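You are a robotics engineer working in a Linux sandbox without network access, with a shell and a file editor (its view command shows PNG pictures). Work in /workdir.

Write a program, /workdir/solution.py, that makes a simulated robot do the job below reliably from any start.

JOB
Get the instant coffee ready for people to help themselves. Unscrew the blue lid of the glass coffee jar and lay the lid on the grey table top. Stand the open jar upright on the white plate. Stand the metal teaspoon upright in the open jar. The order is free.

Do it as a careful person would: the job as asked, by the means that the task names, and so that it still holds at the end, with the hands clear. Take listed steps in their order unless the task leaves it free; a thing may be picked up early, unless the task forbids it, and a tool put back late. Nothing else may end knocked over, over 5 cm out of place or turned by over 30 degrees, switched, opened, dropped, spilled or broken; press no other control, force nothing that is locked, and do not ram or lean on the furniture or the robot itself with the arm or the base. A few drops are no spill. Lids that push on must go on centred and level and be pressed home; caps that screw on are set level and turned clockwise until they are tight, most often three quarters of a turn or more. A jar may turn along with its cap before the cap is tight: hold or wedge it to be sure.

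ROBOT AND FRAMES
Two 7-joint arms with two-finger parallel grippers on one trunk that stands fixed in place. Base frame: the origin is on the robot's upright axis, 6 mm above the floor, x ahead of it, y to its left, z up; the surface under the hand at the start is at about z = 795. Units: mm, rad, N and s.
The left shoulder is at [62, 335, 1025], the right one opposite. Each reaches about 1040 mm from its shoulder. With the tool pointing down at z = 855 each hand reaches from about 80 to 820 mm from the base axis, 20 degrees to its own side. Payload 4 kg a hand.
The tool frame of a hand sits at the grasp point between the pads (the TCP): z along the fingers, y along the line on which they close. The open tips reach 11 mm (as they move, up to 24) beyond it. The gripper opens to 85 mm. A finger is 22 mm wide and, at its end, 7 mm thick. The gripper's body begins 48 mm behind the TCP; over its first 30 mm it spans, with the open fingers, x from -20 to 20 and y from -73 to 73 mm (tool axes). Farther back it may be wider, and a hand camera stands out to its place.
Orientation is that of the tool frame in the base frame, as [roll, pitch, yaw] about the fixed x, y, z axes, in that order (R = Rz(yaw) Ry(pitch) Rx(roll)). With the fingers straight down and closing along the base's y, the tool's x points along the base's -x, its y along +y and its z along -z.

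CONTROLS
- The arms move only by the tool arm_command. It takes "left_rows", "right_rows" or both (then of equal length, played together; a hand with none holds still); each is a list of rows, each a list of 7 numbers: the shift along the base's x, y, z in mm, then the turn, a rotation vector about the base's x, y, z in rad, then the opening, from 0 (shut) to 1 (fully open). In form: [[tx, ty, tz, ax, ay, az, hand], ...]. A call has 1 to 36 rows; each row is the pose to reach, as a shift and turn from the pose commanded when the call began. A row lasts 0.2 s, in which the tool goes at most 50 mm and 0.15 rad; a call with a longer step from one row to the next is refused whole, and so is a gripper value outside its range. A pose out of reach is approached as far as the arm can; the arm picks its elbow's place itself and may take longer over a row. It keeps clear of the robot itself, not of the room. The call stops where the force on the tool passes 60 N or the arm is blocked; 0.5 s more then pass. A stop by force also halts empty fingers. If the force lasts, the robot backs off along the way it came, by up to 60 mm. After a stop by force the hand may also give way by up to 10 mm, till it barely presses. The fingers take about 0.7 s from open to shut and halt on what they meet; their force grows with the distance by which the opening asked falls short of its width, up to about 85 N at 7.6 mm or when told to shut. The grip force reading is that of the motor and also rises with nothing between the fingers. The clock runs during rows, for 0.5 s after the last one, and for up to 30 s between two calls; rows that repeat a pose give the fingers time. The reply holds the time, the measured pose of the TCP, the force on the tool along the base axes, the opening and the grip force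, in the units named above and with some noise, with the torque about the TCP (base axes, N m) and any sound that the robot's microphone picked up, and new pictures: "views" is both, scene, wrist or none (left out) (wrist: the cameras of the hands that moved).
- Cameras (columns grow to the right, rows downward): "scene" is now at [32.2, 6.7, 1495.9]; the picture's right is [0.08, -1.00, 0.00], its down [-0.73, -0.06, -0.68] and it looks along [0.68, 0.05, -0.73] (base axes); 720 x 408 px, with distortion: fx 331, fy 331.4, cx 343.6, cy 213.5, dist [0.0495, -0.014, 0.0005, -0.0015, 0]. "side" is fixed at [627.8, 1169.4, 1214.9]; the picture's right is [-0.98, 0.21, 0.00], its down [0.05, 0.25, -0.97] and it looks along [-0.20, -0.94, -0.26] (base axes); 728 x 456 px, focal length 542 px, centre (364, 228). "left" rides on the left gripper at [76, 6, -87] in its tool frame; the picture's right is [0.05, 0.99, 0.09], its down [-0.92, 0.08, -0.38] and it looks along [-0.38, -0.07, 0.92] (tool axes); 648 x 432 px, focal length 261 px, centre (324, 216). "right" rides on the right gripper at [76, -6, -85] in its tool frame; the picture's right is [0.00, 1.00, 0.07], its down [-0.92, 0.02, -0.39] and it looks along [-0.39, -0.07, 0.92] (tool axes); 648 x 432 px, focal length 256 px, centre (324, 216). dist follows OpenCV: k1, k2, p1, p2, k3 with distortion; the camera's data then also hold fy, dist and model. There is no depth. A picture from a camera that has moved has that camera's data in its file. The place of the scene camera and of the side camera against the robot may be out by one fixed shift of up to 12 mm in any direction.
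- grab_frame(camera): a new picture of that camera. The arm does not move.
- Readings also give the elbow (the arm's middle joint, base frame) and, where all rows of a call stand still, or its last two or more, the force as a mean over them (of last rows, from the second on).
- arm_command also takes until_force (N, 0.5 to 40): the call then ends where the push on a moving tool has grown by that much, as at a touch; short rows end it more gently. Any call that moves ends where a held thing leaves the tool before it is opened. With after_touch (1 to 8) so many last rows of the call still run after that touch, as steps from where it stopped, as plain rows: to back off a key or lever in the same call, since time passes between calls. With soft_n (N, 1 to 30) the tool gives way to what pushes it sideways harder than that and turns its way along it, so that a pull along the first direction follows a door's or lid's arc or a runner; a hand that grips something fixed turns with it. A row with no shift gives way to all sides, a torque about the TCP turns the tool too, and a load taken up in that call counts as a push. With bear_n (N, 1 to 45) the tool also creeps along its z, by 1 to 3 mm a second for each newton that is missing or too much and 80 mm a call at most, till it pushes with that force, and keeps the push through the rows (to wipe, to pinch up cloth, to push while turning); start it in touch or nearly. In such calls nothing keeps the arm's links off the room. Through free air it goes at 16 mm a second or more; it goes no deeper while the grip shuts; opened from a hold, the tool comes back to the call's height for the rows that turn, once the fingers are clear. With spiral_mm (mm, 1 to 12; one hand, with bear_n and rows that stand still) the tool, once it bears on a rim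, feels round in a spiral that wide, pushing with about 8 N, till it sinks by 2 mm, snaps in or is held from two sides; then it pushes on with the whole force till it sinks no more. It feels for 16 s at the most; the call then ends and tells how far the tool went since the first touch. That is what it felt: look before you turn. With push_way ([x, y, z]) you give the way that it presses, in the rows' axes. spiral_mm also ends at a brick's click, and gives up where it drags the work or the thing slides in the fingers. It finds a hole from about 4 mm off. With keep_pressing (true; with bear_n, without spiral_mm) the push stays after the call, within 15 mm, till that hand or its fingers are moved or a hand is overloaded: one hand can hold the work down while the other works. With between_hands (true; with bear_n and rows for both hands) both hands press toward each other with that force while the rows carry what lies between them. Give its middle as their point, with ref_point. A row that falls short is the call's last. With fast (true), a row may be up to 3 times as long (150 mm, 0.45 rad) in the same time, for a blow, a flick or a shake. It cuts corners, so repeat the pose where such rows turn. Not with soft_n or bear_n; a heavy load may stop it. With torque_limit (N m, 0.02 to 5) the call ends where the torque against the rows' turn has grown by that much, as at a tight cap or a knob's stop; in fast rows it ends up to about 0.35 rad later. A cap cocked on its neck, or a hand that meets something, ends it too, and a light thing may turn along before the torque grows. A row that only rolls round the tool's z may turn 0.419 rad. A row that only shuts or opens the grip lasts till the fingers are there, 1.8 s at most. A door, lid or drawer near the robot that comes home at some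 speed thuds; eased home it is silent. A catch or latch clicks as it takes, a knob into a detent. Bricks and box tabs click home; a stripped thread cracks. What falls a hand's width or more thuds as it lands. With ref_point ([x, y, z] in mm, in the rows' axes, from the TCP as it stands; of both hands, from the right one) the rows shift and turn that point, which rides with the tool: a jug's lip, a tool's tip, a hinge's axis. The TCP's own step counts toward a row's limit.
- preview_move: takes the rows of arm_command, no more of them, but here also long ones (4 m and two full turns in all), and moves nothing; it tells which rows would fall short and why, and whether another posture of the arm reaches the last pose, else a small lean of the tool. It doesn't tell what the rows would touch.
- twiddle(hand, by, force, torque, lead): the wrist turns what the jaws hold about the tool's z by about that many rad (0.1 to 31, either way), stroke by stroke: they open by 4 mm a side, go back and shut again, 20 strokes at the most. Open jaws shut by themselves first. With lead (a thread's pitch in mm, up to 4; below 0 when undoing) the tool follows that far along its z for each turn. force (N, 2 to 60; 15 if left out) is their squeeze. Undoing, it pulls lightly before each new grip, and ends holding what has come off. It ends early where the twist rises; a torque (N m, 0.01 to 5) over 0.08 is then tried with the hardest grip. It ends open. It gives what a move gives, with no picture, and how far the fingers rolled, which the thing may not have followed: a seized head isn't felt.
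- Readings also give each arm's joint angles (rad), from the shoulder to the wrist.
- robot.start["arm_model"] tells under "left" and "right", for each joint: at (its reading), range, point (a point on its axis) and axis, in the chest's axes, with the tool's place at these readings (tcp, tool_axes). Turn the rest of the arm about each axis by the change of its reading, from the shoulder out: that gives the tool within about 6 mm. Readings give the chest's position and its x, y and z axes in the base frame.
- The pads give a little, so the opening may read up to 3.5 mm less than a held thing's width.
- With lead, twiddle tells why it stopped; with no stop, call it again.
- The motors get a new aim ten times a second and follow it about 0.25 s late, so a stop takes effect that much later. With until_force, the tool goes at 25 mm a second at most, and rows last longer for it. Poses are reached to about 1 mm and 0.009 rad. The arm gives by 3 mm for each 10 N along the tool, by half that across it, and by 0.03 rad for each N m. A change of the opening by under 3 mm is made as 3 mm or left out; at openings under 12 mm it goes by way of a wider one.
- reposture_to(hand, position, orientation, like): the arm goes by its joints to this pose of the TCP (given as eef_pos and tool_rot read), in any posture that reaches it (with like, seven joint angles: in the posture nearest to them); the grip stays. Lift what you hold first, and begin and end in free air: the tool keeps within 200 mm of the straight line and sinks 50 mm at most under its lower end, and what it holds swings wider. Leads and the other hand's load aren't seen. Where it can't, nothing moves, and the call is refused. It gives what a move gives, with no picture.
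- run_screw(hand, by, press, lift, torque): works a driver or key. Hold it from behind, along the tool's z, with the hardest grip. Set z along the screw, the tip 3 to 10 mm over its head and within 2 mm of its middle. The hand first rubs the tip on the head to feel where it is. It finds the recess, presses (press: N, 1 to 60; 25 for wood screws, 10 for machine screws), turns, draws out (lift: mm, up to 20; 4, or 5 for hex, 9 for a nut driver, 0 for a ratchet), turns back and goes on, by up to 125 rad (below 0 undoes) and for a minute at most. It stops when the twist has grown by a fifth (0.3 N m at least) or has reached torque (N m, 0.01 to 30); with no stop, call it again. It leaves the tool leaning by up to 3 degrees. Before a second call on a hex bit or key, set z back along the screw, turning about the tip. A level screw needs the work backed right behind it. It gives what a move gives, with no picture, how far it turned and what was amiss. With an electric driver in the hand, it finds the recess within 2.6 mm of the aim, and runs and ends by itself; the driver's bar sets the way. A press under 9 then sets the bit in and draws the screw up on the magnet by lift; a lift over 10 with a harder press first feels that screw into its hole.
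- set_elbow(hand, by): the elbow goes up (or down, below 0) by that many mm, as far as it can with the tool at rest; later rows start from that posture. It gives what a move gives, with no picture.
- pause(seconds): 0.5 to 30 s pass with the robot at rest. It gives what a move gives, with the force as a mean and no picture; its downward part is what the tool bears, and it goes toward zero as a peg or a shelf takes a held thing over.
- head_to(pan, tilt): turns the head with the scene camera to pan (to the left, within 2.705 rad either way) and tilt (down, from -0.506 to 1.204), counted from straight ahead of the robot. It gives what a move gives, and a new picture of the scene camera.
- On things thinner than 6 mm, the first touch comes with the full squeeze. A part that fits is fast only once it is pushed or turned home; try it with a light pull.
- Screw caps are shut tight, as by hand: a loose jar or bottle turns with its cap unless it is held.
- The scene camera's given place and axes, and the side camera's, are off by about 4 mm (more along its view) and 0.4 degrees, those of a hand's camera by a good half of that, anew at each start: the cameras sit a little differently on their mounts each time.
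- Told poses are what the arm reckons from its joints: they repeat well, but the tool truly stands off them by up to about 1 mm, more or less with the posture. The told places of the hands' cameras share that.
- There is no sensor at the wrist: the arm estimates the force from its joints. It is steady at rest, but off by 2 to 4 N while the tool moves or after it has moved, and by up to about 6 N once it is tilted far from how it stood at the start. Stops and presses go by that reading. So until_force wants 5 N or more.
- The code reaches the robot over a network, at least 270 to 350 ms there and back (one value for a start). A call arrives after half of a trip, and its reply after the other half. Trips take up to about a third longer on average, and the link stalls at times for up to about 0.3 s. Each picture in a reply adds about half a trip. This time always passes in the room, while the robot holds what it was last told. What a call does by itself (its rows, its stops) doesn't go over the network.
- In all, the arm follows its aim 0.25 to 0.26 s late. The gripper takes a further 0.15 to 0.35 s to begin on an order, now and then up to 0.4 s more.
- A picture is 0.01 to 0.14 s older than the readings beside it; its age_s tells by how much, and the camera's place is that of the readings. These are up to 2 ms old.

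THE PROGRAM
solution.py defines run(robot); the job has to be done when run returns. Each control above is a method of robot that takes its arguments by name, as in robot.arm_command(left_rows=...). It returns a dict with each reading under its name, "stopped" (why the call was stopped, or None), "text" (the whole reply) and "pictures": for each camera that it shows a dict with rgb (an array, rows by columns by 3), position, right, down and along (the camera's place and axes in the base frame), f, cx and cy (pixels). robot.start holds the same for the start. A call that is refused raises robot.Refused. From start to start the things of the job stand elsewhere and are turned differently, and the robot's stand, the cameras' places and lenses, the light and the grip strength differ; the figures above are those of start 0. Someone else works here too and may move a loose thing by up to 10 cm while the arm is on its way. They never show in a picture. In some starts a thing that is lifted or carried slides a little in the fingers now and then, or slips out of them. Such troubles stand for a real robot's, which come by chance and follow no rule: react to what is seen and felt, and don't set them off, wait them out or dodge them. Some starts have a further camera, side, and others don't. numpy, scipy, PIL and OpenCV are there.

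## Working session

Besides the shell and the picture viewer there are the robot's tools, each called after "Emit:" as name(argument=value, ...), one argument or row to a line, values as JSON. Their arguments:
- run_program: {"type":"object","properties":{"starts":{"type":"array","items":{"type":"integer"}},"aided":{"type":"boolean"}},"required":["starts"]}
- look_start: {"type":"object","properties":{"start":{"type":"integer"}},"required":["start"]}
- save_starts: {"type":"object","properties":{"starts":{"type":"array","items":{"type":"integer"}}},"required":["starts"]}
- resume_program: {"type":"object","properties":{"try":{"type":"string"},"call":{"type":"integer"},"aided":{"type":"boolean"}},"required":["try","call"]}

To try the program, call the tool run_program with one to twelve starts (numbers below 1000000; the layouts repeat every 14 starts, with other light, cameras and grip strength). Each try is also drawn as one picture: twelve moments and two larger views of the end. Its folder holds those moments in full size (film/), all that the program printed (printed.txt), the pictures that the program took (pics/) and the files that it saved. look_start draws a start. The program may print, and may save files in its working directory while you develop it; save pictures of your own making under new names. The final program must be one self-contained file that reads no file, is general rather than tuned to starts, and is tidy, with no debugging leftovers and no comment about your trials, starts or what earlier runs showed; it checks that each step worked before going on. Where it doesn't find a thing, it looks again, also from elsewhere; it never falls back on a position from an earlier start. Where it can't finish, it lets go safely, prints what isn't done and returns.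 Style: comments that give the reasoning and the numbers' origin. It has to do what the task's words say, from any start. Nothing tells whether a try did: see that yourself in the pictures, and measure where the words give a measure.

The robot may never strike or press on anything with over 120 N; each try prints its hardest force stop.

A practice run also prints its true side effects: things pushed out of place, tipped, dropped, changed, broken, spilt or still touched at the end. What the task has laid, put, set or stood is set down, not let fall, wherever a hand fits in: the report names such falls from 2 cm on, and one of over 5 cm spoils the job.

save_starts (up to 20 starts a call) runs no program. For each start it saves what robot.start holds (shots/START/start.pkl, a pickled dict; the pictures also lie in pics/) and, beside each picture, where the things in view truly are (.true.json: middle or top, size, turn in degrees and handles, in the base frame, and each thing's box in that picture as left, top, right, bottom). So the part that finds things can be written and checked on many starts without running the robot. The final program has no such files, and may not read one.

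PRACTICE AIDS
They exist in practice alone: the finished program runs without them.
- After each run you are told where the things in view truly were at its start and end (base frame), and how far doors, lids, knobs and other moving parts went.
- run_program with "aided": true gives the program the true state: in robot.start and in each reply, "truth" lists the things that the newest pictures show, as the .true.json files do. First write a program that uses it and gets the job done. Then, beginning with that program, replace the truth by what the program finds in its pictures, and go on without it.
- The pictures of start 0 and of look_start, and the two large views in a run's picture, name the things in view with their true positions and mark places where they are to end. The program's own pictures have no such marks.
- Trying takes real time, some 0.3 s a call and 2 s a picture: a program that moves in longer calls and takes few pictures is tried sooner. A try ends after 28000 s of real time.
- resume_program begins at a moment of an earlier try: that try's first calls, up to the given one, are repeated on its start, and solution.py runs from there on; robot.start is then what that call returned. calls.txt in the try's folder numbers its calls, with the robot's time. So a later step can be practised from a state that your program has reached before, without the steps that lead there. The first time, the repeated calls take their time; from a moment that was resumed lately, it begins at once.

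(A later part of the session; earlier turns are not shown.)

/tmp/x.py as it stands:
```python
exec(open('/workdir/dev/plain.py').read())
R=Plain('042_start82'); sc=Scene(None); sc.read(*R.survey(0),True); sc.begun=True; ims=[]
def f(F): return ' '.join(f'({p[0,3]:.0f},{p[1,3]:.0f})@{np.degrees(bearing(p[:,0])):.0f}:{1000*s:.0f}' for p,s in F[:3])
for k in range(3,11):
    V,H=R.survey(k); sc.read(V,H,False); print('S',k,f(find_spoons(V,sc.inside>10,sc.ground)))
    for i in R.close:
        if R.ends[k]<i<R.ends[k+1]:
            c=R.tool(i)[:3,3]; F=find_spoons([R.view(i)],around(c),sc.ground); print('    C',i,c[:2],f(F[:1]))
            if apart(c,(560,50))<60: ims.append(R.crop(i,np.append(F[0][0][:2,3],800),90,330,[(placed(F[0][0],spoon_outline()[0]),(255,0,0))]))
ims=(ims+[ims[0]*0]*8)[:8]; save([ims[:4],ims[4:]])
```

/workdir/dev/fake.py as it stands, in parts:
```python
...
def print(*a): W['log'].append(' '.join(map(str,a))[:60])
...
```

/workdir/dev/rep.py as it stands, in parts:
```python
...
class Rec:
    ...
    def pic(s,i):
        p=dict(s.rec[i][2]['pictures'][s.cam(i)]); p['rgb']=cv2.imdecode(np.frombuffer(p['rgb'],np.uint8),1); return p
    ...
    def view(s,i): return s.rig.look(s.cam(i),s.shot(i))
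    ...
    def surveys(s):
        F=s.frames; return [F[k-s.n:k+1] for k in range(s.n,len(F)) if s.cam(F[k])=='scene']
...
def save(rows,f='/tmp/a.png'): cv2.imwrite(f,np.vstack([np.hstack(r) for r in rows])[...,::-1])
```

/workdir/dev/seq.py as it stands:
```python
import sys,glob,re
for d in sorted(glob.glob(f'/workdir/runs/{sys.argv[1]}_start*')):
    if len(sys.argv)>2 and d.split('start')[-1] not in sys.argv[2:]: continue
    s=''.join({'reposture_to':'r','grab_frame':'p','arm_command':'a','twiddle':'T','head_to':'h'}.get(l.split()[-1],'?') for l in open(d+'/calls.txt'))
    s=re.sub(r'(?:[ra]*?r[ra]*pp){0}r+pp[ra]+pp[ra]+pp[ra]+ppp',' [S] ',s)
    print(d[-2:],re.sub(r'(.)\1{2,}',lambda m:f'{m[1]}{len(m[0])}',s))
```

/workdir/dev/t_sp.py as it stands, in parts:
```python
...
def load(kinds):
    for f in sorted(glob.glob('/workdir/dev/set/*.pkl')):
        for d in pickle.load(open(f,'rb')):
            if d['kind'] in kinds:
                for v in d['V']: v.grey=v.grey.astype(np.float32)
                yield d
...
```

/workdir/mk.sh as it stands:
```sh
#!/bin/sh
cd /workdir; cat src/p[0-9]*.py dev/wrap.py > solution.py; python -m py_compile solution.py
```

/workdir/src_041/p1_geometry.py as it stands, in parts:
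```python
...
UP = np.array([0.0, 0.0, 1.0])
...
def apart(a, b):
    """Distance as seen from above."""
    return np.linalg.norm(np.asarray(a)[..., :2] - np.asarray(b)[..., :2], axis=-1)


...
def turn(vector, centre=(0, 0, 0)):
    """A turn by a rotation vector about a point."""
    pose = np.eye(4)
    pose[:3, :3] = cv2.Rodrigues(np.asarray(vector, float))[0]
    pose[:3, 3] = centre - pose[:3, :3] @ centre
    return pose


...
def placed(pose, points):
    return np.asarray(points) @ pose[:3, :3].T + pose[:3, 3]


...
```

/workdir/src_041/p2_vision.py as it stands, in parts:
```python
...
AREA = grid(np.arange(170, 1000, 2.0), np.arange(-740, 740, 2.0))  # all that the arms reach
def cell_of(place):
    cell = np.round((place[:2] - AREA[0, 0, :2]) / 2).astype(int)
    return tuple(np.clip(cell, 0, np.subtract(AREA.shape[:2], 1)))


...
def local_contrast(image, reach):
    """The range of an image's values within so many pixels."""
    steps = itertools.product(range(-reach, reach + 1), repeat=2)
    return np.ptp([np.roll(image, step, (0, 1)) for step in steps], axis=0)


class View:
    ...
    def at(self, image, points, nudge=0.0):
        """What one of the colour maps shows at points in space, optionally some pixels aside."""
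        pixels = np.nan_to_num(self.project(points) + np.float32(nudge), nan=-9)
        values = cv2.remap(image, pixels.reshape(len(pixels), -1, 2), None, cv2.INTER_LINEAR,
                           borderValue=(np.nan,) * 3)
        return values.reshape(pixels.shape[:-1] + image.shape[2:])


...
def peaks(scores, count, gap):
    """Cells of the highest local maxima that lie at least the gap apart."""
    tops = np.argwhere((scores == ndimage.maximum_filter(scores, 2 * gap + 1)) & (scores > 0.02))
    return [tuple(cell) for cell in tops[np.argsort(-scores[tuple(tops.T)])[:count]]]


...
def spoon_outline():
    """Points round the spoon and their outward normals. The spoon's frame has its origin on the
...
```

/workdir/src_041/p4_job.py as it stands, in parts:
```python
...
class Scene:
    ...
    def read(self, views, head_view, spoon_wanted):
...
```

```bash
cd /workdir && cat dev/wrap.py; python dev/seq.py 042 2>/dev/null | grep -A3 start82 | cut -c1-1500; grep -n "left the tool" runs/042_start82/calls.txt | cut -c1-200; wc -l runs/042_start82/calls.txt; head -5 runs/042_start82/calls.txt | cut -c1-200
```

```text
# ======================= development wrapper (not part of the final program) =======================
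import pickle, time, traceback
np.set_printoptions(precision=1, suppress=True, linewidth=250, legacy='1.25')
_LOG = open('log.txt', 'w') if not globals().get('OFFLINE') else None
_TRUTH = {}
def _fmt(x):
    if isinstance(x, (float, np.floating)): return '%.2f' % x
    if isinstance(x, (list, tuple)): return '(' + ' '.join(map(_fmt, x)) + ')'
    return str(x)
def _err(scene, name):
    t = _TRUTH.get({'jar': 'coffee jar', 'plate': 'side plate', 'spoon': 'teaspoon'}.get(name, name)); v = getattr(scene, name)
    if v is None: return name + ' None'
    p = v[:3, 3] if v.ndim == 2 else v
    if not t: return f'{name} {p}' + (' yaw %.0f' % np.degrees(bearing(v[:, 0])) if v.ndim == 2 else '')
    return f"{name} {p} err {p - np.array(t['centre'][:2] + [t['foot_top_z'][0]])}" + (' dyaw %.0f' % np.degrees(wrap(bearing(v[:, 0]) - np.radians(t['yaw']))) if v.ndim == 2 else '')
def note(*a):
    if a[0] == 'survey': a = ('SURVEY z', a[1].table, *[_err(a[1], n) + ';' for n in ('jar', 'lid', 'plate', 'spoon', 'mug')])
    if a[0] == 'close_in': a = ('CLOSE', _err(a[2], a[1]))
    print(' '.join(map(_fmt, a)), file=_LOG, flush=True)
class _Spy:
    def __init__(s, r): s.r = r; s.start = r.start; s.Refused = r.Refused; s.n = 0; s.rec = [('start', {}, s.pack(r.start))]; s.see(r.start)
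    def pack(s, o):
        o = dict(o); o['pictures'] = {k: dict(v, rgb=cv2.imencode('.png', v['rgb'])[1].tobytes()) for k, v in (o.get('pictures') or {}).items()}; return o
    def see(s, o):
        for t in o.get('truth') or []:
            old = _TRUTH.get(t['name']); _TRUTH[t['name']] = t
            if 'centre' in t and old and (np.abs(np.subtract(t['centre'], old['centre'])).max() > 2 or abs(t.get('tilt', 0) - old.get('tilt', 0)) > 2): note('   TRUTH', t['name'], t['centre'], t.get('yaw'), t.get('tilt'))
    def __getattr__(s, name):
        def f(**k):
            s.n += 1
            try: o = getattr(s.r, name)(**k)
            except s.r.Refused as e:
                note(f'#{s.n}', name, 'REFUSED', str(e)[:200]); s.rec.append((name, k, str(e))); raise
            s.rec.append((name, k, s.pack(o)))
            h = k.get('hand') or ('left' if 'left_rows' in k else 'right'); who = '/'.join(x.name for x in traceback.extract_stack()[-5:-1] if x.name not in ('call', 'run', '_real_run'))
            if 'time_s' in o:
                note(f'#{s.n} t{o["time_s"]:.0f}', who, h[0].upper(), np.array(o[h + '_eef_pos']), 'F', np.array(o[h + '_ft_force']), 'w', o[h + '_grip_width'], o[h + '_grasp_force'], 'q', np.array(o[h + '_joint angles']), 'STOP ' + o['stopped'][:150] if o['stopped'] else '', *[f'{x}={o[x]}' for x in o if 'sound' in x or 'hear' in x])
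            else: note(f'#{s.n}', name, k)
            s.see(o)
            return o
        return f
_real_run = run
def run(robot):
    spy = _Spy(robot); t0 = time.time(); c0 = time.process_time()
    try: _real_run(spy)
    finally:
        pickle.dump(spy.rec, open('rec.pkl', 'wb')); print('calls', spy.n, 'real %.0f cpu %.0f' % (time.time() - t0, time.process_time() - c0))
400 runs/042_start82/calls.txt
1 1.4 s head_to
2 9.0 s reposture_to
3 16.0 s reposture_to
4 20.5 s reposture_to
5 25.0 s reposture_to
```

```bash
cd /workdir && cat src/p3_motion.py; cat dev/rep.py; ls -la dev dev/set | head -100
```

```text
# ---------------------------------------------------------------------------------------------
# Moving
# ---------------------------------------------------------------------------------------------

TOUCH_FORCE = 6  # just over the 2 to 4 N by which the force reading drifts in motion
SHAPES = {  # points on each thing, in its own frame
    "jar": rings([(JAR_RADIUS, z) for z in (0, 40, 80, 125)] + [(LID_RADIUS, LID_SEAT + LID_HEIGHT)]),
    "lid": rings([(LID_RADIUS, 0), (LID_RADIUS, LID_HEIGHT)]),
    "mug": np.vstack([rings([(MUG_RADIUS, 0), (MUG_RADIUS, MUG_HEIGHT)]),
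                      grid([MUG_RADIUS + MUG_HANDLE], [-10, 10], [15, MUG_HEIGHT]).reshape(-1, 3)]),
    "spoon": np.array([(x - SPOON_LENGTH / 2, side * y, z) for x, y, z in SPOON_SHAPE for side in (-1, 1)]),
}
GRIP_WIDTHS = {"jar": (69, 83.5), "lid": (57, 70), "spoon": (1.2, 33)}  # readings that mean "held"


class Setback(Exception):
    """A step did not work out. The hands let go, and the table is surveyed anew."""


def between(start, end, count):
    """So many poses on the straight way from one pose to another, the last being the end."""
    move, spin = end[:3, 3] - start[:3, 3], turn_between(start, end)
    return [shift(move * t) @ turn(spin * t, start[:3, 3]) @ start for t in np.arange(1, count + 1) / count]


class Rig:
    """The robot with its last readings, what its hands hold and what they must keep clear of."""

    def __init__(self, robot):
        self.robot, self.state = robot, robot.start
        self.arms = {hand: Arm(robot.start, hand) for hand in SIDE}
        self.asked = {hand: self.width(hand) for hand in SIDE}
        self.camera_error = {hand: np.zeros(3) for hand in SIDE}
        self.loads = {}  # hand: (name of the thing, its pose in the tool frame)
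        # Upright cylinders as (name, foot, radius, height). Until the first survey the jar
        # could stand anywhere on a top whose height is known only roughly.
        self.obstacles = [("table", TABLE_GUESS * UP, np.inf, JAR_HEIGHT + 50)]

    def call(self, control, **arguments):
        self.state = getattr(self.robot, control)(**arguments)
        return self.state["stopped"]

    def tool(self, hand):
        pose = shift(self.state[hand + "_eef_pos"])
        pose[:3, :3] = Rotation.from_euler("xyz", self.state[hand + "_tool_rot"]).as_matrix()
        return pose

    def angles(self, hand):
        return np.array(self.state[hand + "_joint angles"])

    def width(self, hand):
        return self.state[hand + "_grip_width"]

    def held(self, hand):
        """The pose of what the hand holds."""
        if hand not in self.loads:
            raise Setback(f"the {hand} hand has lost what it held")
        return self.tool(hand) @ self.loads[hand][1]

    def holder(self, name):
        """The hand that holds the thing, or None. The fingers' opening tells if it has slipped out."""
        for hand, (load, _) in list(self.loads.items()):
            if not GRIP_WIDTHS[load][0] < self.width(hand) < GRIP_WIDTHS[load][1]:
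                del self.loads[hand]
        return next((hand for hand, (load, _) in self.loads.items() if load == name), None)

    def parts(self, hand, angles=None, opening=None, loaded=False):
        """The arm as clouds of points, by default as it stands and without its load."""
        on_tool = hand_parts(round(self.width(hand) if opening is None else opening))
        if loaded and hand in self.loads:
            on_tool = on_tool + [placed(self.loads[hand][1], SHAPES[self.loads[hand][0]])]
        return self.arms[hand].parts(self.angles(hand) if angles is None else angles, on_tool)

    def shoot(self, camera, arms_in_front=SIDE):
        """A new picture, the parts of the robot that may show in it, and the tool that it rides on."""
        picture = self.robot.grab_frame(camera=camera)["pictures"][camera]
        screens = [part for hand in arms_in_front for part in self.parts(hand)
                   if np.linalg.norm(part.mean(0) - picture["position"]) > 40]  # not its own housing
        return picture, screens, self.tool(camera) if camera in SIDE else np.eye(4)

    def look(self, camera, shot=None):
        picture, screens, tool = shot or self.shoot(camera)
        return View(picture, screens, tool[:3, :3] @ self.camera_error.get(camera, np.zeros(3)))

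    def gap(self, points, ignore=()):
        """The least distance from the points to an obstacle."""
        return min([np.maximum(apart(points, foot) - radius, points[..., 2] - foot[2] - height).min()
                    for name, foot, radius, height in self.obstacles if name not in ignore], default=np.inf)

    def arm_gap(self, hand, postures, opening=None):
        """The least distance from the arm in these postures to the other arm, loads included."""
        other = cKDTree(np.vstack(self.parts(OTHER[hand], loaded=True)))
        points = np.vstack([part for angles in postures for part in self.parts(hand, angles, opening, True)])
        return other.query(points, distance_upper_bound=150)[0].min()

    def feasible(self, hand, poses, opening, margin, ignore=("table",), coming_from=None):
        """The arm's postures in the poses, if it reaches them all and keeps the margin; else None."""
        postures = self.arms[hand].follow(poses, coming_from)
        if postures and all(self.gap(np.vstack(self.parts(hand, one, opening)), ignore) > margin for one in postures):
            return postures
        return None

    def strain(self, hand, poses, coming_from=None):
        """How near the poses take the joints to the ends of their ranges; inf if out of reach."""
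        arm = self.arms[hand]
        postures = arm.follow(poses, coming_from)
        if postures is None:
            return np.inf
        return np.mean(((2 * np.array(postures) - arm.low - arm.high) / (arm.high - arm.low)) ** 4)

    def outward(self, hand, point):
        return heading(bearing(point - self.arms[hand].shoulder))

    def leaning(self, hand, pose, most, pivot=None):
        """The pose, leant about the pivot toward the shoulder no more than its reach needs; or None."""
        pivot = pose[:3, 3] if pivot is None else pivot
        axis = np.cross(self.outward(hand, pivot), UP)
        options = (turn(axis * lean, pivot) @ pose for lean in np.arange(0, most + 1e-6, 0.025))
        return next((option for option in options if self.arms[hand].solve(option, any_roll=True) is not None), None)

    def above(self, hand, pose, height):
        return None if pose is None else self.leaning(hand, shift(height * UP) @ pose, 0.5)

    def move(self, hand, poses, step=40.0, force=None):
        """Go through the poses in straight rows. With a force, tells whether a touch ended the move."""
        if any(pose is None for pose in poses):
            raise Setback("a move is out of reach")
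        path = [self.tool(hand)]
        for pose in poses:
            rows = max(np.linalg.norm(pose[:3, 3] - path[-1][:3, 3]) / step,
                       np.linalg.norm(turn_between(path[-1], pose)) / 0.12, 1)
            path += between(path[-1], pose, int(np.ceil(rows)))
        for first in range(1, len(path), 36):
            start, opening = self.tool(hand), min(self.asked[hand] / FULL_OPENING, 1)
            rows = [np.r_[pose[:3, 3] - start[:3, 3], turn_between(start, pose), opening].tolist()
                    for pose in path[first:first + 36]]
            stopped = self.call("arm_command", **{hand + "_rows": rows}, **({"until_force": force} if force else {}))
            if stopped and force and "force" in stopped:
                return True
            if stopped:
                raise Setback(stopped)
        if np.linalg.norm(self.tool(hand)[:3, 3] - path[-1][:3, 3]) > 8:
            raise Setback(f"the {hand} hand fell short of its aim")
        return False

    def feel(self, hand, way, force=TOUCH_FORCE):
        """Creep along a vector and tell whether the hand met something. At 2 mm a row, the stop's
        delay of 0.25 s adds under 10 N."""
        return self.move(hand, [shift(way) @ self.tool(hand)], 2.0, force)

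    def grip(self, hand, opening):
        self.asked[hand] = opening
        self.call("arm_command", **{hand + "_rows": [[0.0] * 6 + [float(opening) / FULL_OPENING]] * 2})

    def take(self, hand, name, pose):
        """Shut the fingers on a thing at that pose, and tell by their opening whether they have it."""
        self.grip(hand, 0)
        if GRIP_WIDTHS[name][0] < self.width(hand) < GRIP_WIDTHS[name][1]:
            self.loads[hand] = (name, np.linalg.solve(self.tool(hand), pose))
        return hand in self.loads

    def release(self, hand, opening=FULL_OPENING):
        self.grip(hand, opening)
        self.loads.pop(hand, None)

    def close_on(self, hand, name):
        """Shut the fingers to just under a thing's width, and tell whether it is between them."""
        self.grip(hand, max(GRIP_WIDTHS[name][0] - 3, 0))
        return self.width(hand) > GRIP_WIDTHS[name][0]

    def leave(self, hand, name, way_out, opening=FULL_OPENING):
        """Let go of a thing that has been set down, and draw back through the poses to just clear of it.
        It can cling to the open hand, so there the fingers feel for it and, if need be, set it down anew."""
        if self.holder(name) != hand:
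            raise Setback(f"the {name} has slipped out")
        start = self.tool(hand)
        self.release(hand, opening)
        for _ in range(3):
            self.move(hand, [shift((self.tool(hand) - start)[:3, 3]) @ pose for pose in way_out], 8.0)
            came_along = self.close_on(hand, name)
            if came_along:
                self.move(hand, way_out[-2::-1] + [start], 4.0, TOUCH_FORCE)
            self.release(hand, opening)
            if not came_along:
                return
        raise Setback(f"the {name} does not come free of the hand")

    def travel(self, hand, pose):
        """Go to a pose by the joints. Where something is in the way, the whole arm is raised about
        its shoulder at one end of the way or both, which is within reach from any posture."""
        arm, start = self.arms[hand], self.angles(hand)
        goal = None if pose is None else arm.solve(pose)
        if goal is None:
            raise Setback(f"the {hand} hand cannot reach its aim")
        if np.allclose(self.tool(hand)[:3], pose[:3], atol=(0.02, 0.02, 0.02, 2)) and start[5] * goal[5] > 0:
            return

        def steps(a, b):
            return np.linspace(a, b, 2 + int(np.abs((b - a) * (12, 12, 8, 10, 4, 6, 3)).max()))[1:]

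        def slack(postures):
            """By how much the arm keeps over 35 mm from things and 50 mm from the other arm."""
            return min(min(self.gap(np.vstack(self.parts(hand, angles, loaded=True))) for angles in postures) - 35,
                       self.arm_gap(hand, postures) - 50)

        enough = min(0, slack([start, goal]) - 2)
        raised, best = -arm.signs * np.eye(7)[1], (-np.inf, None)
        for first, last in sorted(itertools.product((0, 0.15, 0.35, 0.6), repeat=2), key=sum):
            route = [start] + [start + first * raised] * (first > 0) + [goal + last * raised] * (last > 0) + [goal]
            best = max(best, (slack(np.vstack([steps(*leg) for leg in zip(route, route[1:])])), route),
                       key=lambda option: option[0])
            if best[0] >= enough:
                break
        if best[0] < min(enough, -20):
            raise Setback(f"the {hand} arm has no clear way")
        for angles in [angles for leg in zip(best[1], best[1][1:]) for angles in arm.stages(*leg)]:
            aim = arm.chain(angles)[1]
            try:
                stopped = self.call("reposture_to", hand=hand, position=aim[:3, 3].tolist(), like=angles.tolist(),
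                                    orientation=Rotation.from_matrix(aim[:3, :3]).as_euler("xyz").tolist())
                if stopped:
                    raise Setback(stopped)
            except self.robot.Refused:  # it wants more room between the hands than rows do
                self.move(hand, [arm.chain(step)[1] for step in steps(self.angles(hand), angles)])
# replay helpers: views of a recorded try
import pickle,glob,time,sys,os
OFFLINE=True
exec(open('/workdir/dev/off.py').read())
class Rec:
    def __init__(s,name):
        s.name=name; s.rec=pickle.load(open(f'/workdir/runs/{name}/rec.pkl','rb')); s.start=s.rec[0][2]; s.rig=Rig(s)
        s.frames=[i for i,r in enumerate(s.rec) if r[0]=='grab_frame']
        s.n=[s.cam(i) for i in s.frames].index('scene')
        for h in SIDE:
            sh=[s.shot(i) for i in s.frames[:s.n] if s.cam(i)==h]
            s.rig.camera_error[h]=camera_error([(a,c) for a,b,c in sh])
    def cam(s,i): return s.rec[i][1]['camera']
    def state(s,i): return next(r[2] for r in s.rec[i::-1] if isinstance(r[2],dict) and 'time_s' in r[2] and 'left_eef_pos' in r[2])
    def pic(s,i):
        p=dict(s.rec[i][2]['pictures'][s.cam(i)]); p['rgb']=cv2.imdecode(np.frombuffer(p['rgb'],np.uint8),1); return p
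    def grab_frame(s,camera): return {'pictures':{camera:s.pic(s.i)}}
    def shot(s,i): s.i=i; s.rig.state=s.state(i); return s.rig.shoot(s.cam(i))
    def view(s,i): return s.rig.look(s.cam(i),s.shot(i))
    def truth(s,i):
        T={}
        for r in s.rec[:i+1]:
            if isinstance(r[2],dict):
                for t in r[2].get('truth') or []: T[t['name']]=t
        return T
    def foot(s,i,name):
        t=s.truth(i)[{'jar':'coffee jar','plate':'side plate','spoon':'teaspoon'}.get(name,name)]; return np.array(t['centre'][:2]+[t['foot_top_z'][0]])
    def who(s):
        # call number -> calling functions of the next call with readings
        return {int(l.split()[0][1:]):l for l in open(f'/workdir/runs/{s.name}/log.txt') if l.startswith('#')}

    def surveys(s):
        F=s.frames; return [F[k-s.n:k+1] for k in range(s.n,len(F)) if s.cam(F[k])=='scene']
    def crop(s,i,c,rad=110,n=300,marks=(),mask=False):
        V=s.view(i); im=s.pic(i)['rgb']; p=V.project(c)
        if not np.isfinite(p).all(): return np.zeros((n,n,3),np.uint8)
        if mask: m=np.isnan(V.grey); im[m]=im[m]//2+np.array([0,60,0],np.uint8)
        k=n/2/(rad*V.focal[0]/((c-V.origin)@V.axes[2]))
        o=cv2.warpAffine(im,np.array([[k,0,n/2-k*p[0]],[0,k,n/2-k*p[1]]]),(n,n),flags=cv2.INTER_CUBIC)
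        for pts,col in marks:
            for q in (V.project(pts)-p)*k+n/2:
                if np.isfinite(q).all(): cv2.circle(o,tuple(np.round(q).astype(int)),0,col,-1)
        cv2.putText(o,f'{s.name[-7:]} {i}',(2,10),0,.35,(255,255,0)); return o
def save(rows,f='/tmp/a.png'): cv2.imwrite(f,np.vstack([np.hstack(r) for r in rows])[...,::-1])
dev:
total 135124
drwxr-xr-x  3 agent agent      4096 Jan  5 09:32 .
drwxr-xr-x 15 agent agent      4096 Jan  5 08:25 ..
-rw-r--r--  1 agent agent      1169 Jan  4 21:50 cam.py
-rw-r--r--  1 agent agent      1860 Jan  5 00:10 cov.py
-rw-r--r--  1 agent agent      1162 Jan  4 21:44 e1.py
-rw-r--r--  1 agent agent       641 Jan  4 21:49 e2.py
-rw-r--r--  1 agent agent       449 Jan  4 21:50 e3.py
-rw-r--r--  1 agent agent      1409 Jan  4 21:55 e4.py
-rw-r--r--  1 agent agent       959 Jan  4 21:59 e5.py
-rw-r--r--  1 agent agent      1605 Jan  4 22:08 e6.py
-rw-r--r--  1 agent agent      1043 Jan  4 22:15 e7.py
-rw-r--r--  1 agent agent       670 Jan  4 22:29 e8.py
-rw-r--r--  1 agent agent       769 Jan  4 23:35 e9.py
-rw-r--r--  1 agent agent       502 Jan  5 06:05 ends.py
-rw-r--r--  1 agent agent       479 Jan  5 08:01 exp_drag.py
-rw-r--r--  1 agent agent      5688 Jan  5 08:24 fake.py
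-rw-r--r--  1 agent agent     85999 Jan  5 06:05 final_026.py
-rw-r--r--  1 agent agent     89624 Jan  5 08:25 final_041.py
-rw-r--r--  1 agent agent      1143 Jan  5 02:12 hooks.py
-rw-r--r--  1 agent agent       955 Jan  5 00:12 inhand.py
-rw-r--r--  1 agent agent      4965 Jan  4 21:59 lib0.py
-rw-r--r--  1 agent agent       930 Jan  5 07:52 mk_side.py
-rw-r--r--  1 agent agent      2050 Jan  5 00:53 mkset.py
-rw-r--r--  1 agent agent      1686 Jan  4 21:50 model0.py
-rw-r--r--  1 agent agent      1364 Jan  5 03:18 moves.py
-rw-r--r--  1 agent agent      1709 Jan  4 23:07 off.py
-rw-r--r--  1 agent agent      1765 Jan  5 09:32 plain.py
-rw-r--r--  1 agent agent      2536 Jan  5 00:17 rep.py
-rw-r--r--  1 agent agent        37 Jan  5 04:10 resume.py
-rw-r--r--  1 agent agent       462 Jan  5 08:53 seq.py
drwxr-xr-x  2 agent agent      4096 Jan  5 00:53 set
-rw-r--r--  1 agent agent 137991299 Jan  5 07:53 side.pkl
-rw-r--r--  1 agent agent       305 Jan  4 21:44 t1.py
-rw-r--r--  1 agent agent       704 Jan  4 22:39 t2.py
-rw-r--r--  1 agent agent      1083 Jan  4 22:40 t3.py
-rw-r--r--  1 agent agent      1001 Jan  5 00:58 t_ab.py
-rw-r--r--  1 agent agent      1821 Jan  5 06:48 t_bare.py
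-rw-r--r--  1 agent agent       605 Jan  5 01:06 t_h.py
-rw-r--r--  1 agent agent       922 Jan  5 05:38 t_hem.py
-rw-r--r--  1 agent agent       931 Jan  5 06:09 t_lidw.py
-rw-r--r--  1 agent agent      1461 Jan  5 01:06 t_mug.py
-rw-r--r--  1 agent agent       825 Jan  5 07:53 t_side.py
-rw-r--r--  1 agent agent       485 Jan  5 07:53 t_side2.py
-rw-r--r--  1 agent agent      2459 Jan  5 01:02 t_sp.py
-rw-r--r--  1 agent agent       760 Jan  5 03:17 t_tr.py
-rw-r--r--  1 agent agent      1705 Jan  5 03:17 t_tr2.py
-rw-r--r--  1 agent agent      1267 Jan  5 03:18 t_tr3.py
-rw-r--r--  1 agent agent      1248 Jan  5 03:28 t_tr4.py
-rw-r--r--  1 agent agent      3152 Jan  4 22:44 wrap.py

dev/set:
total 106464
drwxr-xr-x 2 agent agent     4096 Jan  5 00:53 .
drwxr-xr-x 3 agent agent     4096 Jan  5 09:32 ..
-rw-r--r-- 1 agent agent   867782 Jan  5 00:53 013_start3.pkl
-rw-r--r-- 1 agent agent   867783 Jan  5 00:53 016_start20.pkl
-rw-r--r-- 1 agent agent   867783 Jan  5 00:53 016_start22.pkl
-rw-r--r-- 1 agent agent   867783 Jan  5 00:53 016_start23.pkl
-rw-r--r-- 1 agent agent  2602684 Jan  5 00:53 016_start24.pkl
-rw-r--r-- 1 agent agent   867783 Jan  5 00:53 016_start26.pkl
-rw-r--r-- 1 agent agent  1735234 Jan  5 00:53 016_start27.pkl
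-rw-r--r-- 1 agent agent 16608303 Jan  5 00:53 017_start20.pkl
-rw-r--r-- 1 agent agent 15036051 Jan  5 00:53 017_start25.pkl
-rw-r--r-- 1 agent agent 12380106 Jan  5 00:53 017_start28.pkl
-rw-r--r-- 1 agent agent 11819641 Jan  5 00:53 017_start29.pkl
-rw-r--r-- 1 agent agent 10698711 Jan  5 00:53 017_start30.pkl
-rw-r--r-- 1 agent agent 11259176 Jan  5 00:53 017_start31.pkl
-rw-r--r-- 1 agent agent 11259176 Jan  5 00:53 017_start32.pkl
-rw-r--r-- 1 agent agent 11259176 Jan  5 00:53 017_start33.pkl
```

```bash
cd /workdir && cat dev/seq.py; awk '{printf "%s:%s ", $1, substr($4,1,1)}' runs/042_start82/calls.txt; echo; ls runs/042_start82/pics | grep png | tr '\n' ' ' | cut -c1-3000
```

```text
import sys,glob,re
for d in sorted(glob.glob(f'/workdir/runs/{sys.argv[1]}_start*')):
    if len(sys.argv)>2 and d.split('start')[-1] not in sys.argv[2:]: continue
    s=''.join({'reposture_to':'r','grab_frame':'p','arm_command':'a','twiddle':'T','head_to':'h'}.get(l.split()[-1],'?') for l in open(d+'/calls.txt'))
    s=re.sub(r'(?:[ra]*?r[ra]*pp){0}r+pp[ra]+pp[ra]+pp[ra]+ppp',' [S] ',s)
    print(d[-2:],re.sub(r'(.)\1{2,}',lambda m:f'{m[1]}{len(m[0])}',s))
1:h 2:r 3:r 4:r 5:r 6:g 7:g 8:r 9:r 10:g 11:g 12:r 13:r 14:g 15:g 16:r 17:r 18:g 19:g 20:g 21:r 22:r 23:r 24:g 25:a 26:g 27:r 28:r 29:r 30:r 31:r 32:g 33:g 34:r 35:r 36:g 37:g 38:r 39:r 40:g 41:g 42:r 43:r 44:g 45:g 46:g 47:r 48:r 49:r 50:g 51:a 52:g 53:a 54:a 55:a 56:a 57:a 58:r 59:g 60:a 61:a 62:t 63:a 64:a 65:a 66:r 67:a 68:a 69:a 70:a 71:a 72:a 73:a 74:r 75:a 76:a 77:r 78:r 79:g 80:a 81:a 82:a 83:a 84:a 85:a 86:a 87:a 88:r 89:r 90:r 91:r 92:r 93:r 94:r 95:r 96:g 97:g 98:r 99:r 100:g 101:g 102:r 103:r 104:g 105:g 106:r 107:r 108:g 109:g 110:g 111:r 112:g 113:a 114:r 115:a 116:a 117:a 118:a 119:a 120:a 121:r 122:a 123:r 124:a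 125:a 126:a 127:a 128:a 129:r 130:r 131:a 132:a 133:r 134:a 135:r 136:r 137:g 138:g 139:r 140:r 141:g 142:g 143:r 144:r 145:g 146:g 147:r 148:r 149:g 150:g 151:g 152:r 153:g 154:r 155:g 156:r 157:g 158:r 159:g 160:r 161:r 162:r 163:r 164:g 165:g 166:r 167:r 168:g 169:g 170:r 171:r 172:g 173:g 174:r 175:r 176:g 177:g 178:g 179:r 180:g 181:a 182:r 183:a 184:a 185:a 186:a 187:a 188:a 189:a 190:r 191:a 192:r 193:r 194:g 195:g 196:r 197:r 198:g 199:g 200:r 201:r 202:g 203:g 204:r 205:r 206:g 207:g 208:g 209:r 210:g 211:r 212:g 213:r 214:g 215:r 216:r 217:g 218:r 219:r 220:r 221:g 222:g 223:r 224:r 225:g 226:g 227:r 228:r 229:g 230:g 231:r 232:r 233:g 234:g 235:g 236:r 237:g 238:r 239:g 240:r 241:g 242:r 243:r 244:g 245:r 246:r 247:r 248:g 249:g 250:r 251:r 252:g 253:g 254:r 255:r 256:g 257:g 258:r 259:r 260:g 261:g 262:g 263:r 264:g 265:r 266:g 267:a 268:r 269:a 270:a 271:a 272:a 273:a 274:a 275:a 276:r 277:a 278:r 279:r 280:g 281:g 282:r 283:r 284:g 285:g 286:r 287:r 288:g 289:g 290:r 291:r 292:g 293:g 294:g 295:r 296:g 297:r 298:g 299:r 300:g 301:r 302:r 303:g 304:r 305:r 306:r 307:g 308:g 309:r 310:r 311:g 312:g 313:r 314:r 315:g 316:g 317:r 318:r 319:g 320:g 321:g 322:r 323:g 324:r 325:g 326:r 327:g 328:r 329:r 330:r 331:g 332:r 333:r 334:r 335:g 336:g 337:r 338:r 339:g 340:g 341:r 342:r 343:g 344:g 345:r 346:r 347:g 348:g 349:g 350:r 351:r 352:g 353:g 354:r 355:r 356:g 357:g 358:r 359:r 360:g 361:g 362:r 363:r 364:g 365:g 366:g 367:r 368:r 369:g 370:g 371:r 372:r 373:g 374:g 375:r 376:r 377:g 378:g 379:r 380:r 381:g 382:g 383:g 384:r 385:r 386:g 387:g 388:r 389:r 390:g 391:g 392:r 393:r 394:g 395:g 396:r 397:r 398:g 399:g 400:g 
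000_left.png 000_right.png 000_scene.png 000_side.png 001_scene.png 009_left.png 010_right.png 014_left.png 015_right.png 019_left.png 020_right.png 024_left.png 025_right.png 026_scene.png 032_left.png 034_left.png 043_left.png 044_right.png 048_left.png 049_right.png 053_left.png 054_right.png 058_left.png 059_right.png 060_scene.png 066_left.png 068_left.png 077_right.png 101_right.png 122_left.png 123_right.png 126_left.png 127_right.png 130_left.png 131_right.png 135_left.png 136_right.png 137_scene.png 139_right.png 168_left.png 169_right.png 172_left.png 173_right.png 176_left.png 177_right.png 180_left.png 181_right.png 182_scene.png 184_right.png 186_right.png 189_right.png 191_right.png 196_left.png 198_right.png 201_left.png 202_right.png 205_left.png 206_right.png 209_left.png 210_right.png 211_scene.png 213_right.png 228_left.png 229_right.png 232_left.png 233_right.png 237_left.png 238_right.png 241_left.png 242_right.png 243_scene.png 245_right.png 247_right.png 249_right.png 253_right.png 257_left.png 258_right.png 261_left.png 262_right.png 265_left.png 266_right.png 270_left.png 271_right.png 272_scene.png 274_right.png 276_right.png 278_right.png 281_right.png 286_left.png 287_right.png 290_left.png 291_right.png 294_left.png 295_right.png 298_left.png 299_right.png 300_scene.png 302_right.png 304_right.png 319_left.png 320_right.png 323_left.png 324_right.png 327_left.png 328_right.png 331_left.png 332_right.png 333_scene.png 335_right.png 337_right.png 339_right.png 342_right.png 347_left.png 348_right.png 351_left.png 352_right.png 355_left.png 356_right.png 359_left.png 360_right.png 361_scene.png 363_right.png 365_right.png 367_right.png 371_right.png 376_left.png 377_right.png 380_left.png 381_right.png 384_left.png 385_right.png 388_left.png 389_right.png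 390_scene.png 393_left.png 394_right.png 397_left.png 398_right.png 401_left.png 402_right.png 405_left.png 406_right.png 407_scene.png 410_left.png 411_right.png 414_left.png 415_right.png 418_left.png 419_right.png 422_left.png 423_right.png 424_scene.png 427_left.png 428_right.png 431_left.png 432_right.png 435_left.png 436_right.png 439_left.png 440_right.png 441_scene.png 
```

```bash
cd /workdir && time python /tmp/x.py 2>&1 | grep -v Warn | tail -50; cat dev/t_sp.py
```

```text
S 3 (555,50)@-108:144 (609,-307)@-126:38 (635,293)@81:37
    C 43 [556.2  59.7] (553,55)@-102:64
    C 44 [525.8 -45.5] (511,-132)@-24:46
    C 45 [ 611.7 -302.6] (605,-319)@69:47
    C 46 [600.5 261.8] (635,318)@78:33
S 4 (555,49)@-108:140 (638,311)@82:40 (539,-672)@-147:39
    C 56 [556.   57.8] (556,53)@-108:70
S 5 (563,58)@-94:116 (635,293)@81:45 (606,-310)@-126:42
    C 66 [561.8  67.2] (563,60)@-94:67
    C 67 [600.4 274.8] (635,314)@-91:28
    C 68 [ 588.6 -316.1] (603,-301)@-113:25
    C 69 [ 537.9 -679.7] (549,-661)@-100:57
S 6 (563,58)@-93:121 (636,295)@81:45 (539,-674)@-151:42
    C 79 [562.1  65.7] (561,62)@-91:70
    C 80 [600.8 261.5] (635,321)@77:27
    C 81 [ 611.5 -301.5] (624,-201)@-29:39
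    C 82 [ 539.3 -676.6] (547,-658)@-97:56
S 7 (562,58)@-94:119 (603,-319)@67:40 (637,311)@82:37
    C 92 [561.5  66.3] (563,61)@-93:75
    C 93 [ 611.5 -301.8] (605,-319)@68:48
S 8 (563,58)@-94:116 (636,293)@80:45 (608,-310)@-125:40
    C 103 [561.3  67.3] (564,61)@-95:65
    C 104 [601.2 277.9] (634,302)@85:28
    C 105 [ 611.9 -301.6] (605,-319)@69:41
    C 106 [ 532.9 -685.8] (547,-669)@-100:51
S 9 (562,58)@-93:116 (636,294)@80:41 (607,-310)@-125:40
    C 116 [562.3  67.4] (561,58)@-91:67
    C 117 [ 612.3 -300.8] (623,-201)@-30:43
    C 118 [601.1 261.3] (636,317)@84:27
    C 119 [ 537.4 -676.8] (546,-658)@-97:54
S 10 (563,59)@-93:113 (603,-319)@67:42 (635,286)@80:38
exec(open('/workdir/dev/rep.py').read())
def note(*a): pass
def load(kinds):
    for f in sorted(glob.glob('/workdir/dev/set/*.pkl')):
        for d in pickle.load(open(f,'rb')):
            if d['kind'] in kinds:
                for v in d['V']: v.grey=v.grey.astype(np.float32)
                yield d
def make(mode):
  def fit_spoon(views, guess):
    outline, normals = spoon_outline()
    quarter = 2 * (outline[:, 0] > SPOON_NECK - SPOON_LENGTH / 2) + (outline[:, 1] > 0)
    def pose(change):
        return guess @ shift((2 * change[0], change[1], 0)) @ turn(UP * change[2] / 60)
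    def edginess(changes):
        poses = np.array([pose(change) for change in changes])
        turns = poses[:, :3, :3].transpose(0, 2, 1)
        points, outward = outline @ turns + poses[:, None, :3, 3], normals @ turns
        offsets, scores = (2 * np.cross(guess[:3, 2], outward) - outward, -outward, 0*outward, outward, 3 * outward), []
        for view in views:
            reach = max(1.0, 1.1 * np.linalg.norm(guess[:3, 3] - view.origin) / view.focal[0])
            nxt,ins,on,out,far=[view.at(view.grey, points + reach * offset) for offset in offsets]
            ac=np.abs(ins-out) if mode==0 else np.ptp([ins,on,out],axis=0) if mode in(1,4) else np.maximum(np.abs(ins-out),np.abs(on-out))
            jumps=np.array([np.abs(nxt-ins),ac,np.abs(far-out)])
            along, across, beside = jumps / (jumps + (0.3 if mode<3 else 0.15))
            scores.append(across - np.maximum(beside, 0.7 * along))
        scores = np.nan_to_num(np.nanmean(scores, 0))
        quarters = np.array([scores[:, quarter == k].mean(1) for k in range(4)])
        return 0.7 * quarters.mean(0) + 0.3 * quarters.min(0)
    change, score = search(edginess, (0, 0, 0), (6, 6, 6), 1.5)
    return pose(change), score
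  return fit_spoon
if __name__=='__main__':
  for d in load(sys.argv[1]):
    c,yaw,tilt=d['t']; s=f"{d['name'][2:3]}_{d['name'][-2:]} {d['i']:3d} t{tilt:3.0f}"
    for mode in eval(sys.argv[2]):
        fit_spoon=make(mode); F=find_spoons(d['V'],d['where'],AREA+d['z']*UP)
        tr=[f for f in F if apart(f[0][:3,3],c)<25]; fa=[f[1] for f in F if apart(f[0][:3,3],c)>=25]
        if tr: e=turn(-yaw*UP)[:3,:3]@(tr[0][0][:3,3]-c); s+=f" | {e[0]:4.0f}{e[1]:5.1f}{np.degrees(wrap(bearing(tr[0][0][:,0])-yaw)):4.0f} {1000*tr[0][1]:3.0f}/{1000*max(fa,default=0):2.0f}"
        else: s+=f" |     none       /{1000*max(fa,default=0):2.0f}"
    print(s,flush=True)
real	1m52.910s
user	1m50.000s
sys	0m2.373s
```

```bash
cd /workdir && ./mk.sh && cat dev/resume.py >> solution.py && echo "ROUNDS = 3" >> solution.py && tail -5 solution.py
```

```text
    finally:
        pickle.dump(spy.rec, open('rec.pkl', 'wb')); print('calls', spy.n, 'real %.0f cpu %.0f' % (time.time() - t0, time.process_time() - c0))

Scene.lid_on_table=lambda self:True
ROUNDS = 3
```

Emit:
resume_program(
  try="042_start82",
  call=191,
  aided=true,
)

```text
start 82: the program ran to its end; ended at 714 s after 79 calls; force stops 0; side effects: none; picture: runs/043_start82/film.png
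truly, at the start (base frame, mm): coffee jar middle [724.0, -82.0, 877.0], turned -116.0 degrees; sorting table top top [610.0, -96.0, 796.0], turned -97.0 degrees; side plate middle [804.0, 267.0, 806.0], turned 74.0 degrees; teaspoon middle [770.0, -281.0, 803.0], turned 128.0 degrees; requisition form middle [507.0, 47.0, 796.0], its own corners [[391.0, 180.0, 796.0], [349.0, -32.0, 796.0], [623.0, -85.0, 796.0], [665.0, 127.0, 796.0]], 100% lying open; original contract middle [508.0, -266.0, 798.0], turned -118.0 degrees; circular middle [540.0, 315.0, 796.0], its own corners [[408.0, 433.0, 796.0], [393.0, 217.0, 796.0], [672.0, 198.0, 796.0], [687.0, 413.0, 796.0]], 100% lying open
truly, at the end (base frame, mm): coffee jar middle [805.0, 266.0, 883.0], turned -87.0 degrees; sorting table top top [610.0, -96.0, 796.0], turned -97.0 degrees; side plate middle [804.0, 267.0, 806.0], turned 74.0 degrees; teaspoon middle [564.0, 57.0, 803.0], turned -94.0 degrees; blank paper block middle [418.0, -545.0, 811.0], turned -98.0 degrees; circular middle [540.0, 315.0, 796.0], its own corners [[408.0, 433.0, 796.0], [393.0, 217.0, 796.0], [672.0, 198.0, 796.0], [687.0, 413.0, 796.0]], 100% lying open; original contract middle [508.0, -266.0, 798.0], turned -118.0 degrees; mug middle [713.0, -593.0, 843.0], turned -46.0 degrees; lid middle [692.0, -348.0, 809.0], turned -39.0 degrees
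Setback: the spoon is not where it was
Setback: the fingers missed the spoon
Setback: the spoon is not where it was
Setback: the spoon is not where it was
Setback: the spoon is not where it was
Setback: the spoon is not where it was
Setback: the spoon was not picked up
Not done: the spoon was not stood in the jar
calls 79 real 382 cpu 46
```

```bash
cd /workdir && grep -E "^(spoons|SURVEY|CLOSE|   TRUTH)" runs/043_start82/log.txt | cut -c1-420
```

```text
spoons (([561.6  56.8] -92.86 1.06) ([ 606.4 -310.2] -125.37 0.42) ([ 528.1 -686.9] -161.73 0.40))
SURVEY z 798.50 jar [800.5 263.5 804.5] err [-4.5 -2.5  2.5]; lid [ 690.  -346.5  799. ] err [-2.   1.5  3. ]; plate [800.  264.  798.5] err [-4.  -3.   2.5]; spoon [561.6  56.8 798.5] err [-2.4 -0.2  5.5] dyaw 1; mug [ 700.5 -578.   798.5] err [-12.5  15.    2.5] dyaw 6;
spoons (([606.1  11.8] 86.86 0.22))
spoons (([ 604.2 -319.1] 68.51 0.43) ([ 622.6 -201.4] -29.64 0.41) ([ 737. -333.] 169.16 0.17))
CLOSE spoon [ 604.2 -319.1  798.5] err [  40.2 -376.1    5.5] dyaw 163
spoons (([561.6  57.5] -93.22 1.10) ([634.1 291.5] 81.14 0.42) ([ 523.4 -689.6] -164.51 0.41))
SURVEY z 798.50 jar [801.  263.5 804.5] err [-4.  -2.5  2.5]; lid [ 690.  -346.5  798.5] err [-2.   1.5  2.5]; plate [802.  266.  798.5] err [-2.  -1.   2.5]; spoon [561.6  57.5 798.5] err [-2.4  0.5  5.5] dyaw 1; mug [ 701.  -578.5  798.5] err [-12.   14.5   2.5] dyaw -4;
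spoons (([599.2  25.3] -97.07 0.22))
spoons (([635.8 296.4] -96.36 0.24) ([708.2 298.4] 83.01 0.14) ([553.1 343.2] 83.01 0.09))
spoons (([ 544.6 -671.3] -97.79 0.54) ([ 558.  -601.9] -98.51 0.24) ([ 436.7 -660.3] -7.07 0.24))
spoons (([ 609.  -306.9] 67.43 0.29) ([ 716.1 -301.2] -145.70 0.17) ([ 523.3 -261. ] -115.07 0.13))
spoons (([561.6  57.5] -93.22 1.11) ([ 606.2 -310.4] -125.01 0.40) ([ 528.8 -680. ] -154.21 0.36))
SURVEY z 798.50 jar [800.5 263.  804.5] err [-4.5 -3.   2.5]; lid [ 690.  -346.5  798.8] err [-2.   1.5  2.8]; plate [800.  264.  798.5] err [-4.  -3.   2.5]; spoon [561.6  57.5 798.5] err [-2.4  0.5  5.5] dyaw 1; mug [ 700.5 -579.5  798.5] err [-12.5  13.5   2.5] dyaw 6;
```

```bash
cd /workdir && cat > /tmp/y.py <<'E'
exec(open('/workdir/dev/rep.py').read())
R=Rec('043_start82'); S=R.surveys(); close=[i for i in R.frames if not any(i in s for s in S)]
print(close)
i=close[0]; V=R.view(i); c=np.array([564,57,800.])
ground=AREA+798.5*UP
contrasts=[local_contrast(V.at(V.grey, ground + 8 * UP), 1)]
glitter = np.nan_to_num(np.clip(2.5 * np.nanmedian(contrasts, 0) - 0.2, 0, 1), nan=0.15).astype(np.float32)
angles = np.radians(np.arange(0, 360, 6)); matches=[]
for angle in angles:
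    cells = np.round(placed(turn(angle * UP), spoon_outline()[0])[:, 1::-1] / 2 + 45).astype(np.int32)
    distance = ndimage.distance_transform_edt(cv2.fillPoly(np.ones((91, 91), np.uint8), [cells], 0))
    inside, outside = distance == 0, (distance > 2.5) & (distance < 8)
    matches.append(cv2.filter2D(glitter, -1, inside / inside.sum() - 1.3 * outside / outside.sum()))
best=np.max(matches,0); a,b=cell_of(c); sl=np.s_[a-70:a+70,b-70:b+70]
print(best[a-3:a+4,b-3:b+4].max(), best[sl].max())
def im(x): return cv2.resize(np.repeat((np.clip(x[sl][::-1,::-1],0,1)*255).astype(np.uint8)[...,None],3,2),(432,432),interpolation=cv2.INTER_NEAREST)
p=R.pic(i)['rgb']; m=np.isnan(V.grey); p[m]=p[m]//2+np.array([0,60,0],np.uint8)
save([[p,im(glitter),im(best*3)]])
E
python /tmp/y.py 2>&1 | grep -v -i warn
```

```text
[20, 22, 52, 54, 58, 61]
0.43039384 0.45945105
```

View /tmp/a.png

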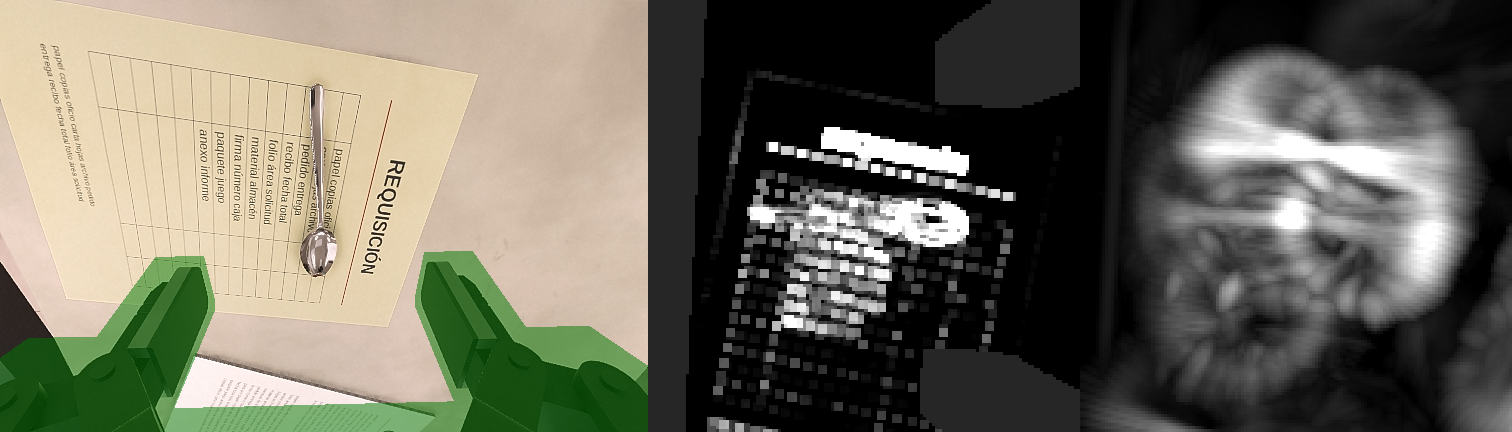

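```bash
cd /workdir && cat dev/mkset.py; nproc; cat > /tmp/z.py <<'E'
exec(open('/workdir/dev/t_sp.py').read().split("def make")[0])
T=[]
for angle in np.radians(np.arange(0, 360, 6)):
    cells = np.round(placed(turn(angle * UP), spoon_outline()[0])[:, 1::-1] / 2 + 45).astype(np.int32)
    distance = ndimage.distance_transform_edt(cv2.fillPoly(np.ones((91, 91), np.uint8), [cells], 0))
    inside, outside = distance == 0, (distance > 2.5) & (distance < 8)
    T.append(inside / inside.sum() - 1.3 * outside / outside.sum())
import collections
out=collections.defaultdict(list)
for f in sorted(glob.glob('/workdir/dev/set/*.pkl')):
  for d in pickle.load(open(f,'rb')):
    for v in d['V']: v.grey=v.grey.astype(np.float32)
    ground=AREA+d['z']*UP
    contrasts = [local_contrast(view.at(view.grey, ground + 8 * UP), 1) for view in d['V']]
    glitter = np.nan_to_num(np.clip(2.5 * np.nanmedian(contrasts, 0) - 0.2, 0, 1), nan=0.15).astype(np.float32)
    best=np.max([cv2.filter2D(glitter,-1,t) for t in T],0); c=d['t'][0]; r=[]
    for gap in (20,8,5):
        P=peaks(best*d['where'],100,gap); r.append(next((k for k,p in enumerate(P) if apart(AREA[p],c)<15),'-'))
    out[d['kind']].append(d['name'][-2:]+':'+'/'.join(map(str,r)))
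for k in out: print(k,' '.join(out[k]))
E
time python /tmp/z.py 2>&1 | grep -v -i warn
```

```text
exec(open('/workdir/dev/rep.py').read())
def slim(v):
    for k in ('light','blue','green','coffee_or_label','busy'): delattr(v,k)
    v.grey=v.grey.astype(np.float16); return v
def tspoon(R,i):
    t=R.truth(i)['teaspoon']; return np.array(t['centre']),np.radians(t['yaw']),t['tilt']
os.makedirs('/workdir/dev/set',exist_ok=True)
for name in sys.argv[1:]:
    R=Rec(name); W=R.who(); D=[]; L=open(f'/workdir/runs/{name}/log.txt').read().split('\n')
    z=float(next(l for l in L if l.startswith('SURVEY')).split()[2]); ins=None; seen=[]
    for S in R.surveys():
        i=S[-1]; t=tspoon(R,i); key=tuple(np.round(t[0]/30)) if t[0][2]<z+40 else 0
        if key in seen or name<'017': continue
        seen.append(key); V=[R.view(k) for k in S]; H=V.pop()
        if ins is None: ins=find_table_top(V,H,z,480*heading(0))>10
        mug=find_mug(V+[H],ins,z)
        for v in V: v.hide([SHAPES[n]+R.foot(i,n) for n in ('jar','lid')]+[placed(mug,SHAPES['mug'])])
        D.append(dict(kind='S',name=name,i=i,V=[slim(v) for v in V],where=ins,z=z,t=t))
    for i in R.frames:
        w=W.get(i-1,'')
        if '_spoon/close_in' in w and 'stand_spoon' not in w:
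            D.append(dict(kind='C',name=name,i=i,V=[slim(R.view(i))],where=apart(AREA,R.rig.tool(R.cam(i))[:3,3])<160,z=z,t=tspoon(R,i)))
        if 'sight_spoon' in w:
            v=R.view(i); h=OTHER[R.cam(i)]; k=max(k for k in W if k<i and 'pass_spoon/take' in W[k]); T=R.rig.tool(h)
            R.rig.state=R.state(k); a=np.arcsin(np.clip(R.rig.tool(h)[:3,2]@R.rig.tool(OTHER[h])[:3,1],-1,1))
            g=min((T@np.linalg.inv(handle_grip(b,SIDE[h])) for b in (0,.1,.2,.3,.4)),key=lambda g:np.linalg.norm(placed(g,(0,0,7))-tspoon(R,i)[0]))
            D.append(dict(kind='H',name=name,i=i,V=[slim(v)],g=g,t=tspoon(R,i)))
        if 'lower_spoon' in w:
            v=R.view(i); J=R.foot(i,'jar')
            print(name,i,[f'{(f-J)[:2]} {s:.2f}' for f,s in columns([v],'busy',around(J),z+6,(20,50,80,110,140),JAR_RADIUS)[:2]])
    pickle.dump(D,open(f'/workdir/dev/set/{name}.pkl','wb'))
2
Traceback (most recent call last):
  File "/tmp/z.py", line 13, in <module>
    ground=AREA+d['z']*UP
                ~^^^^^
KeyError: 'z'
real	0m14.989s
user	0m14.796s
sys	0m0.383s
```

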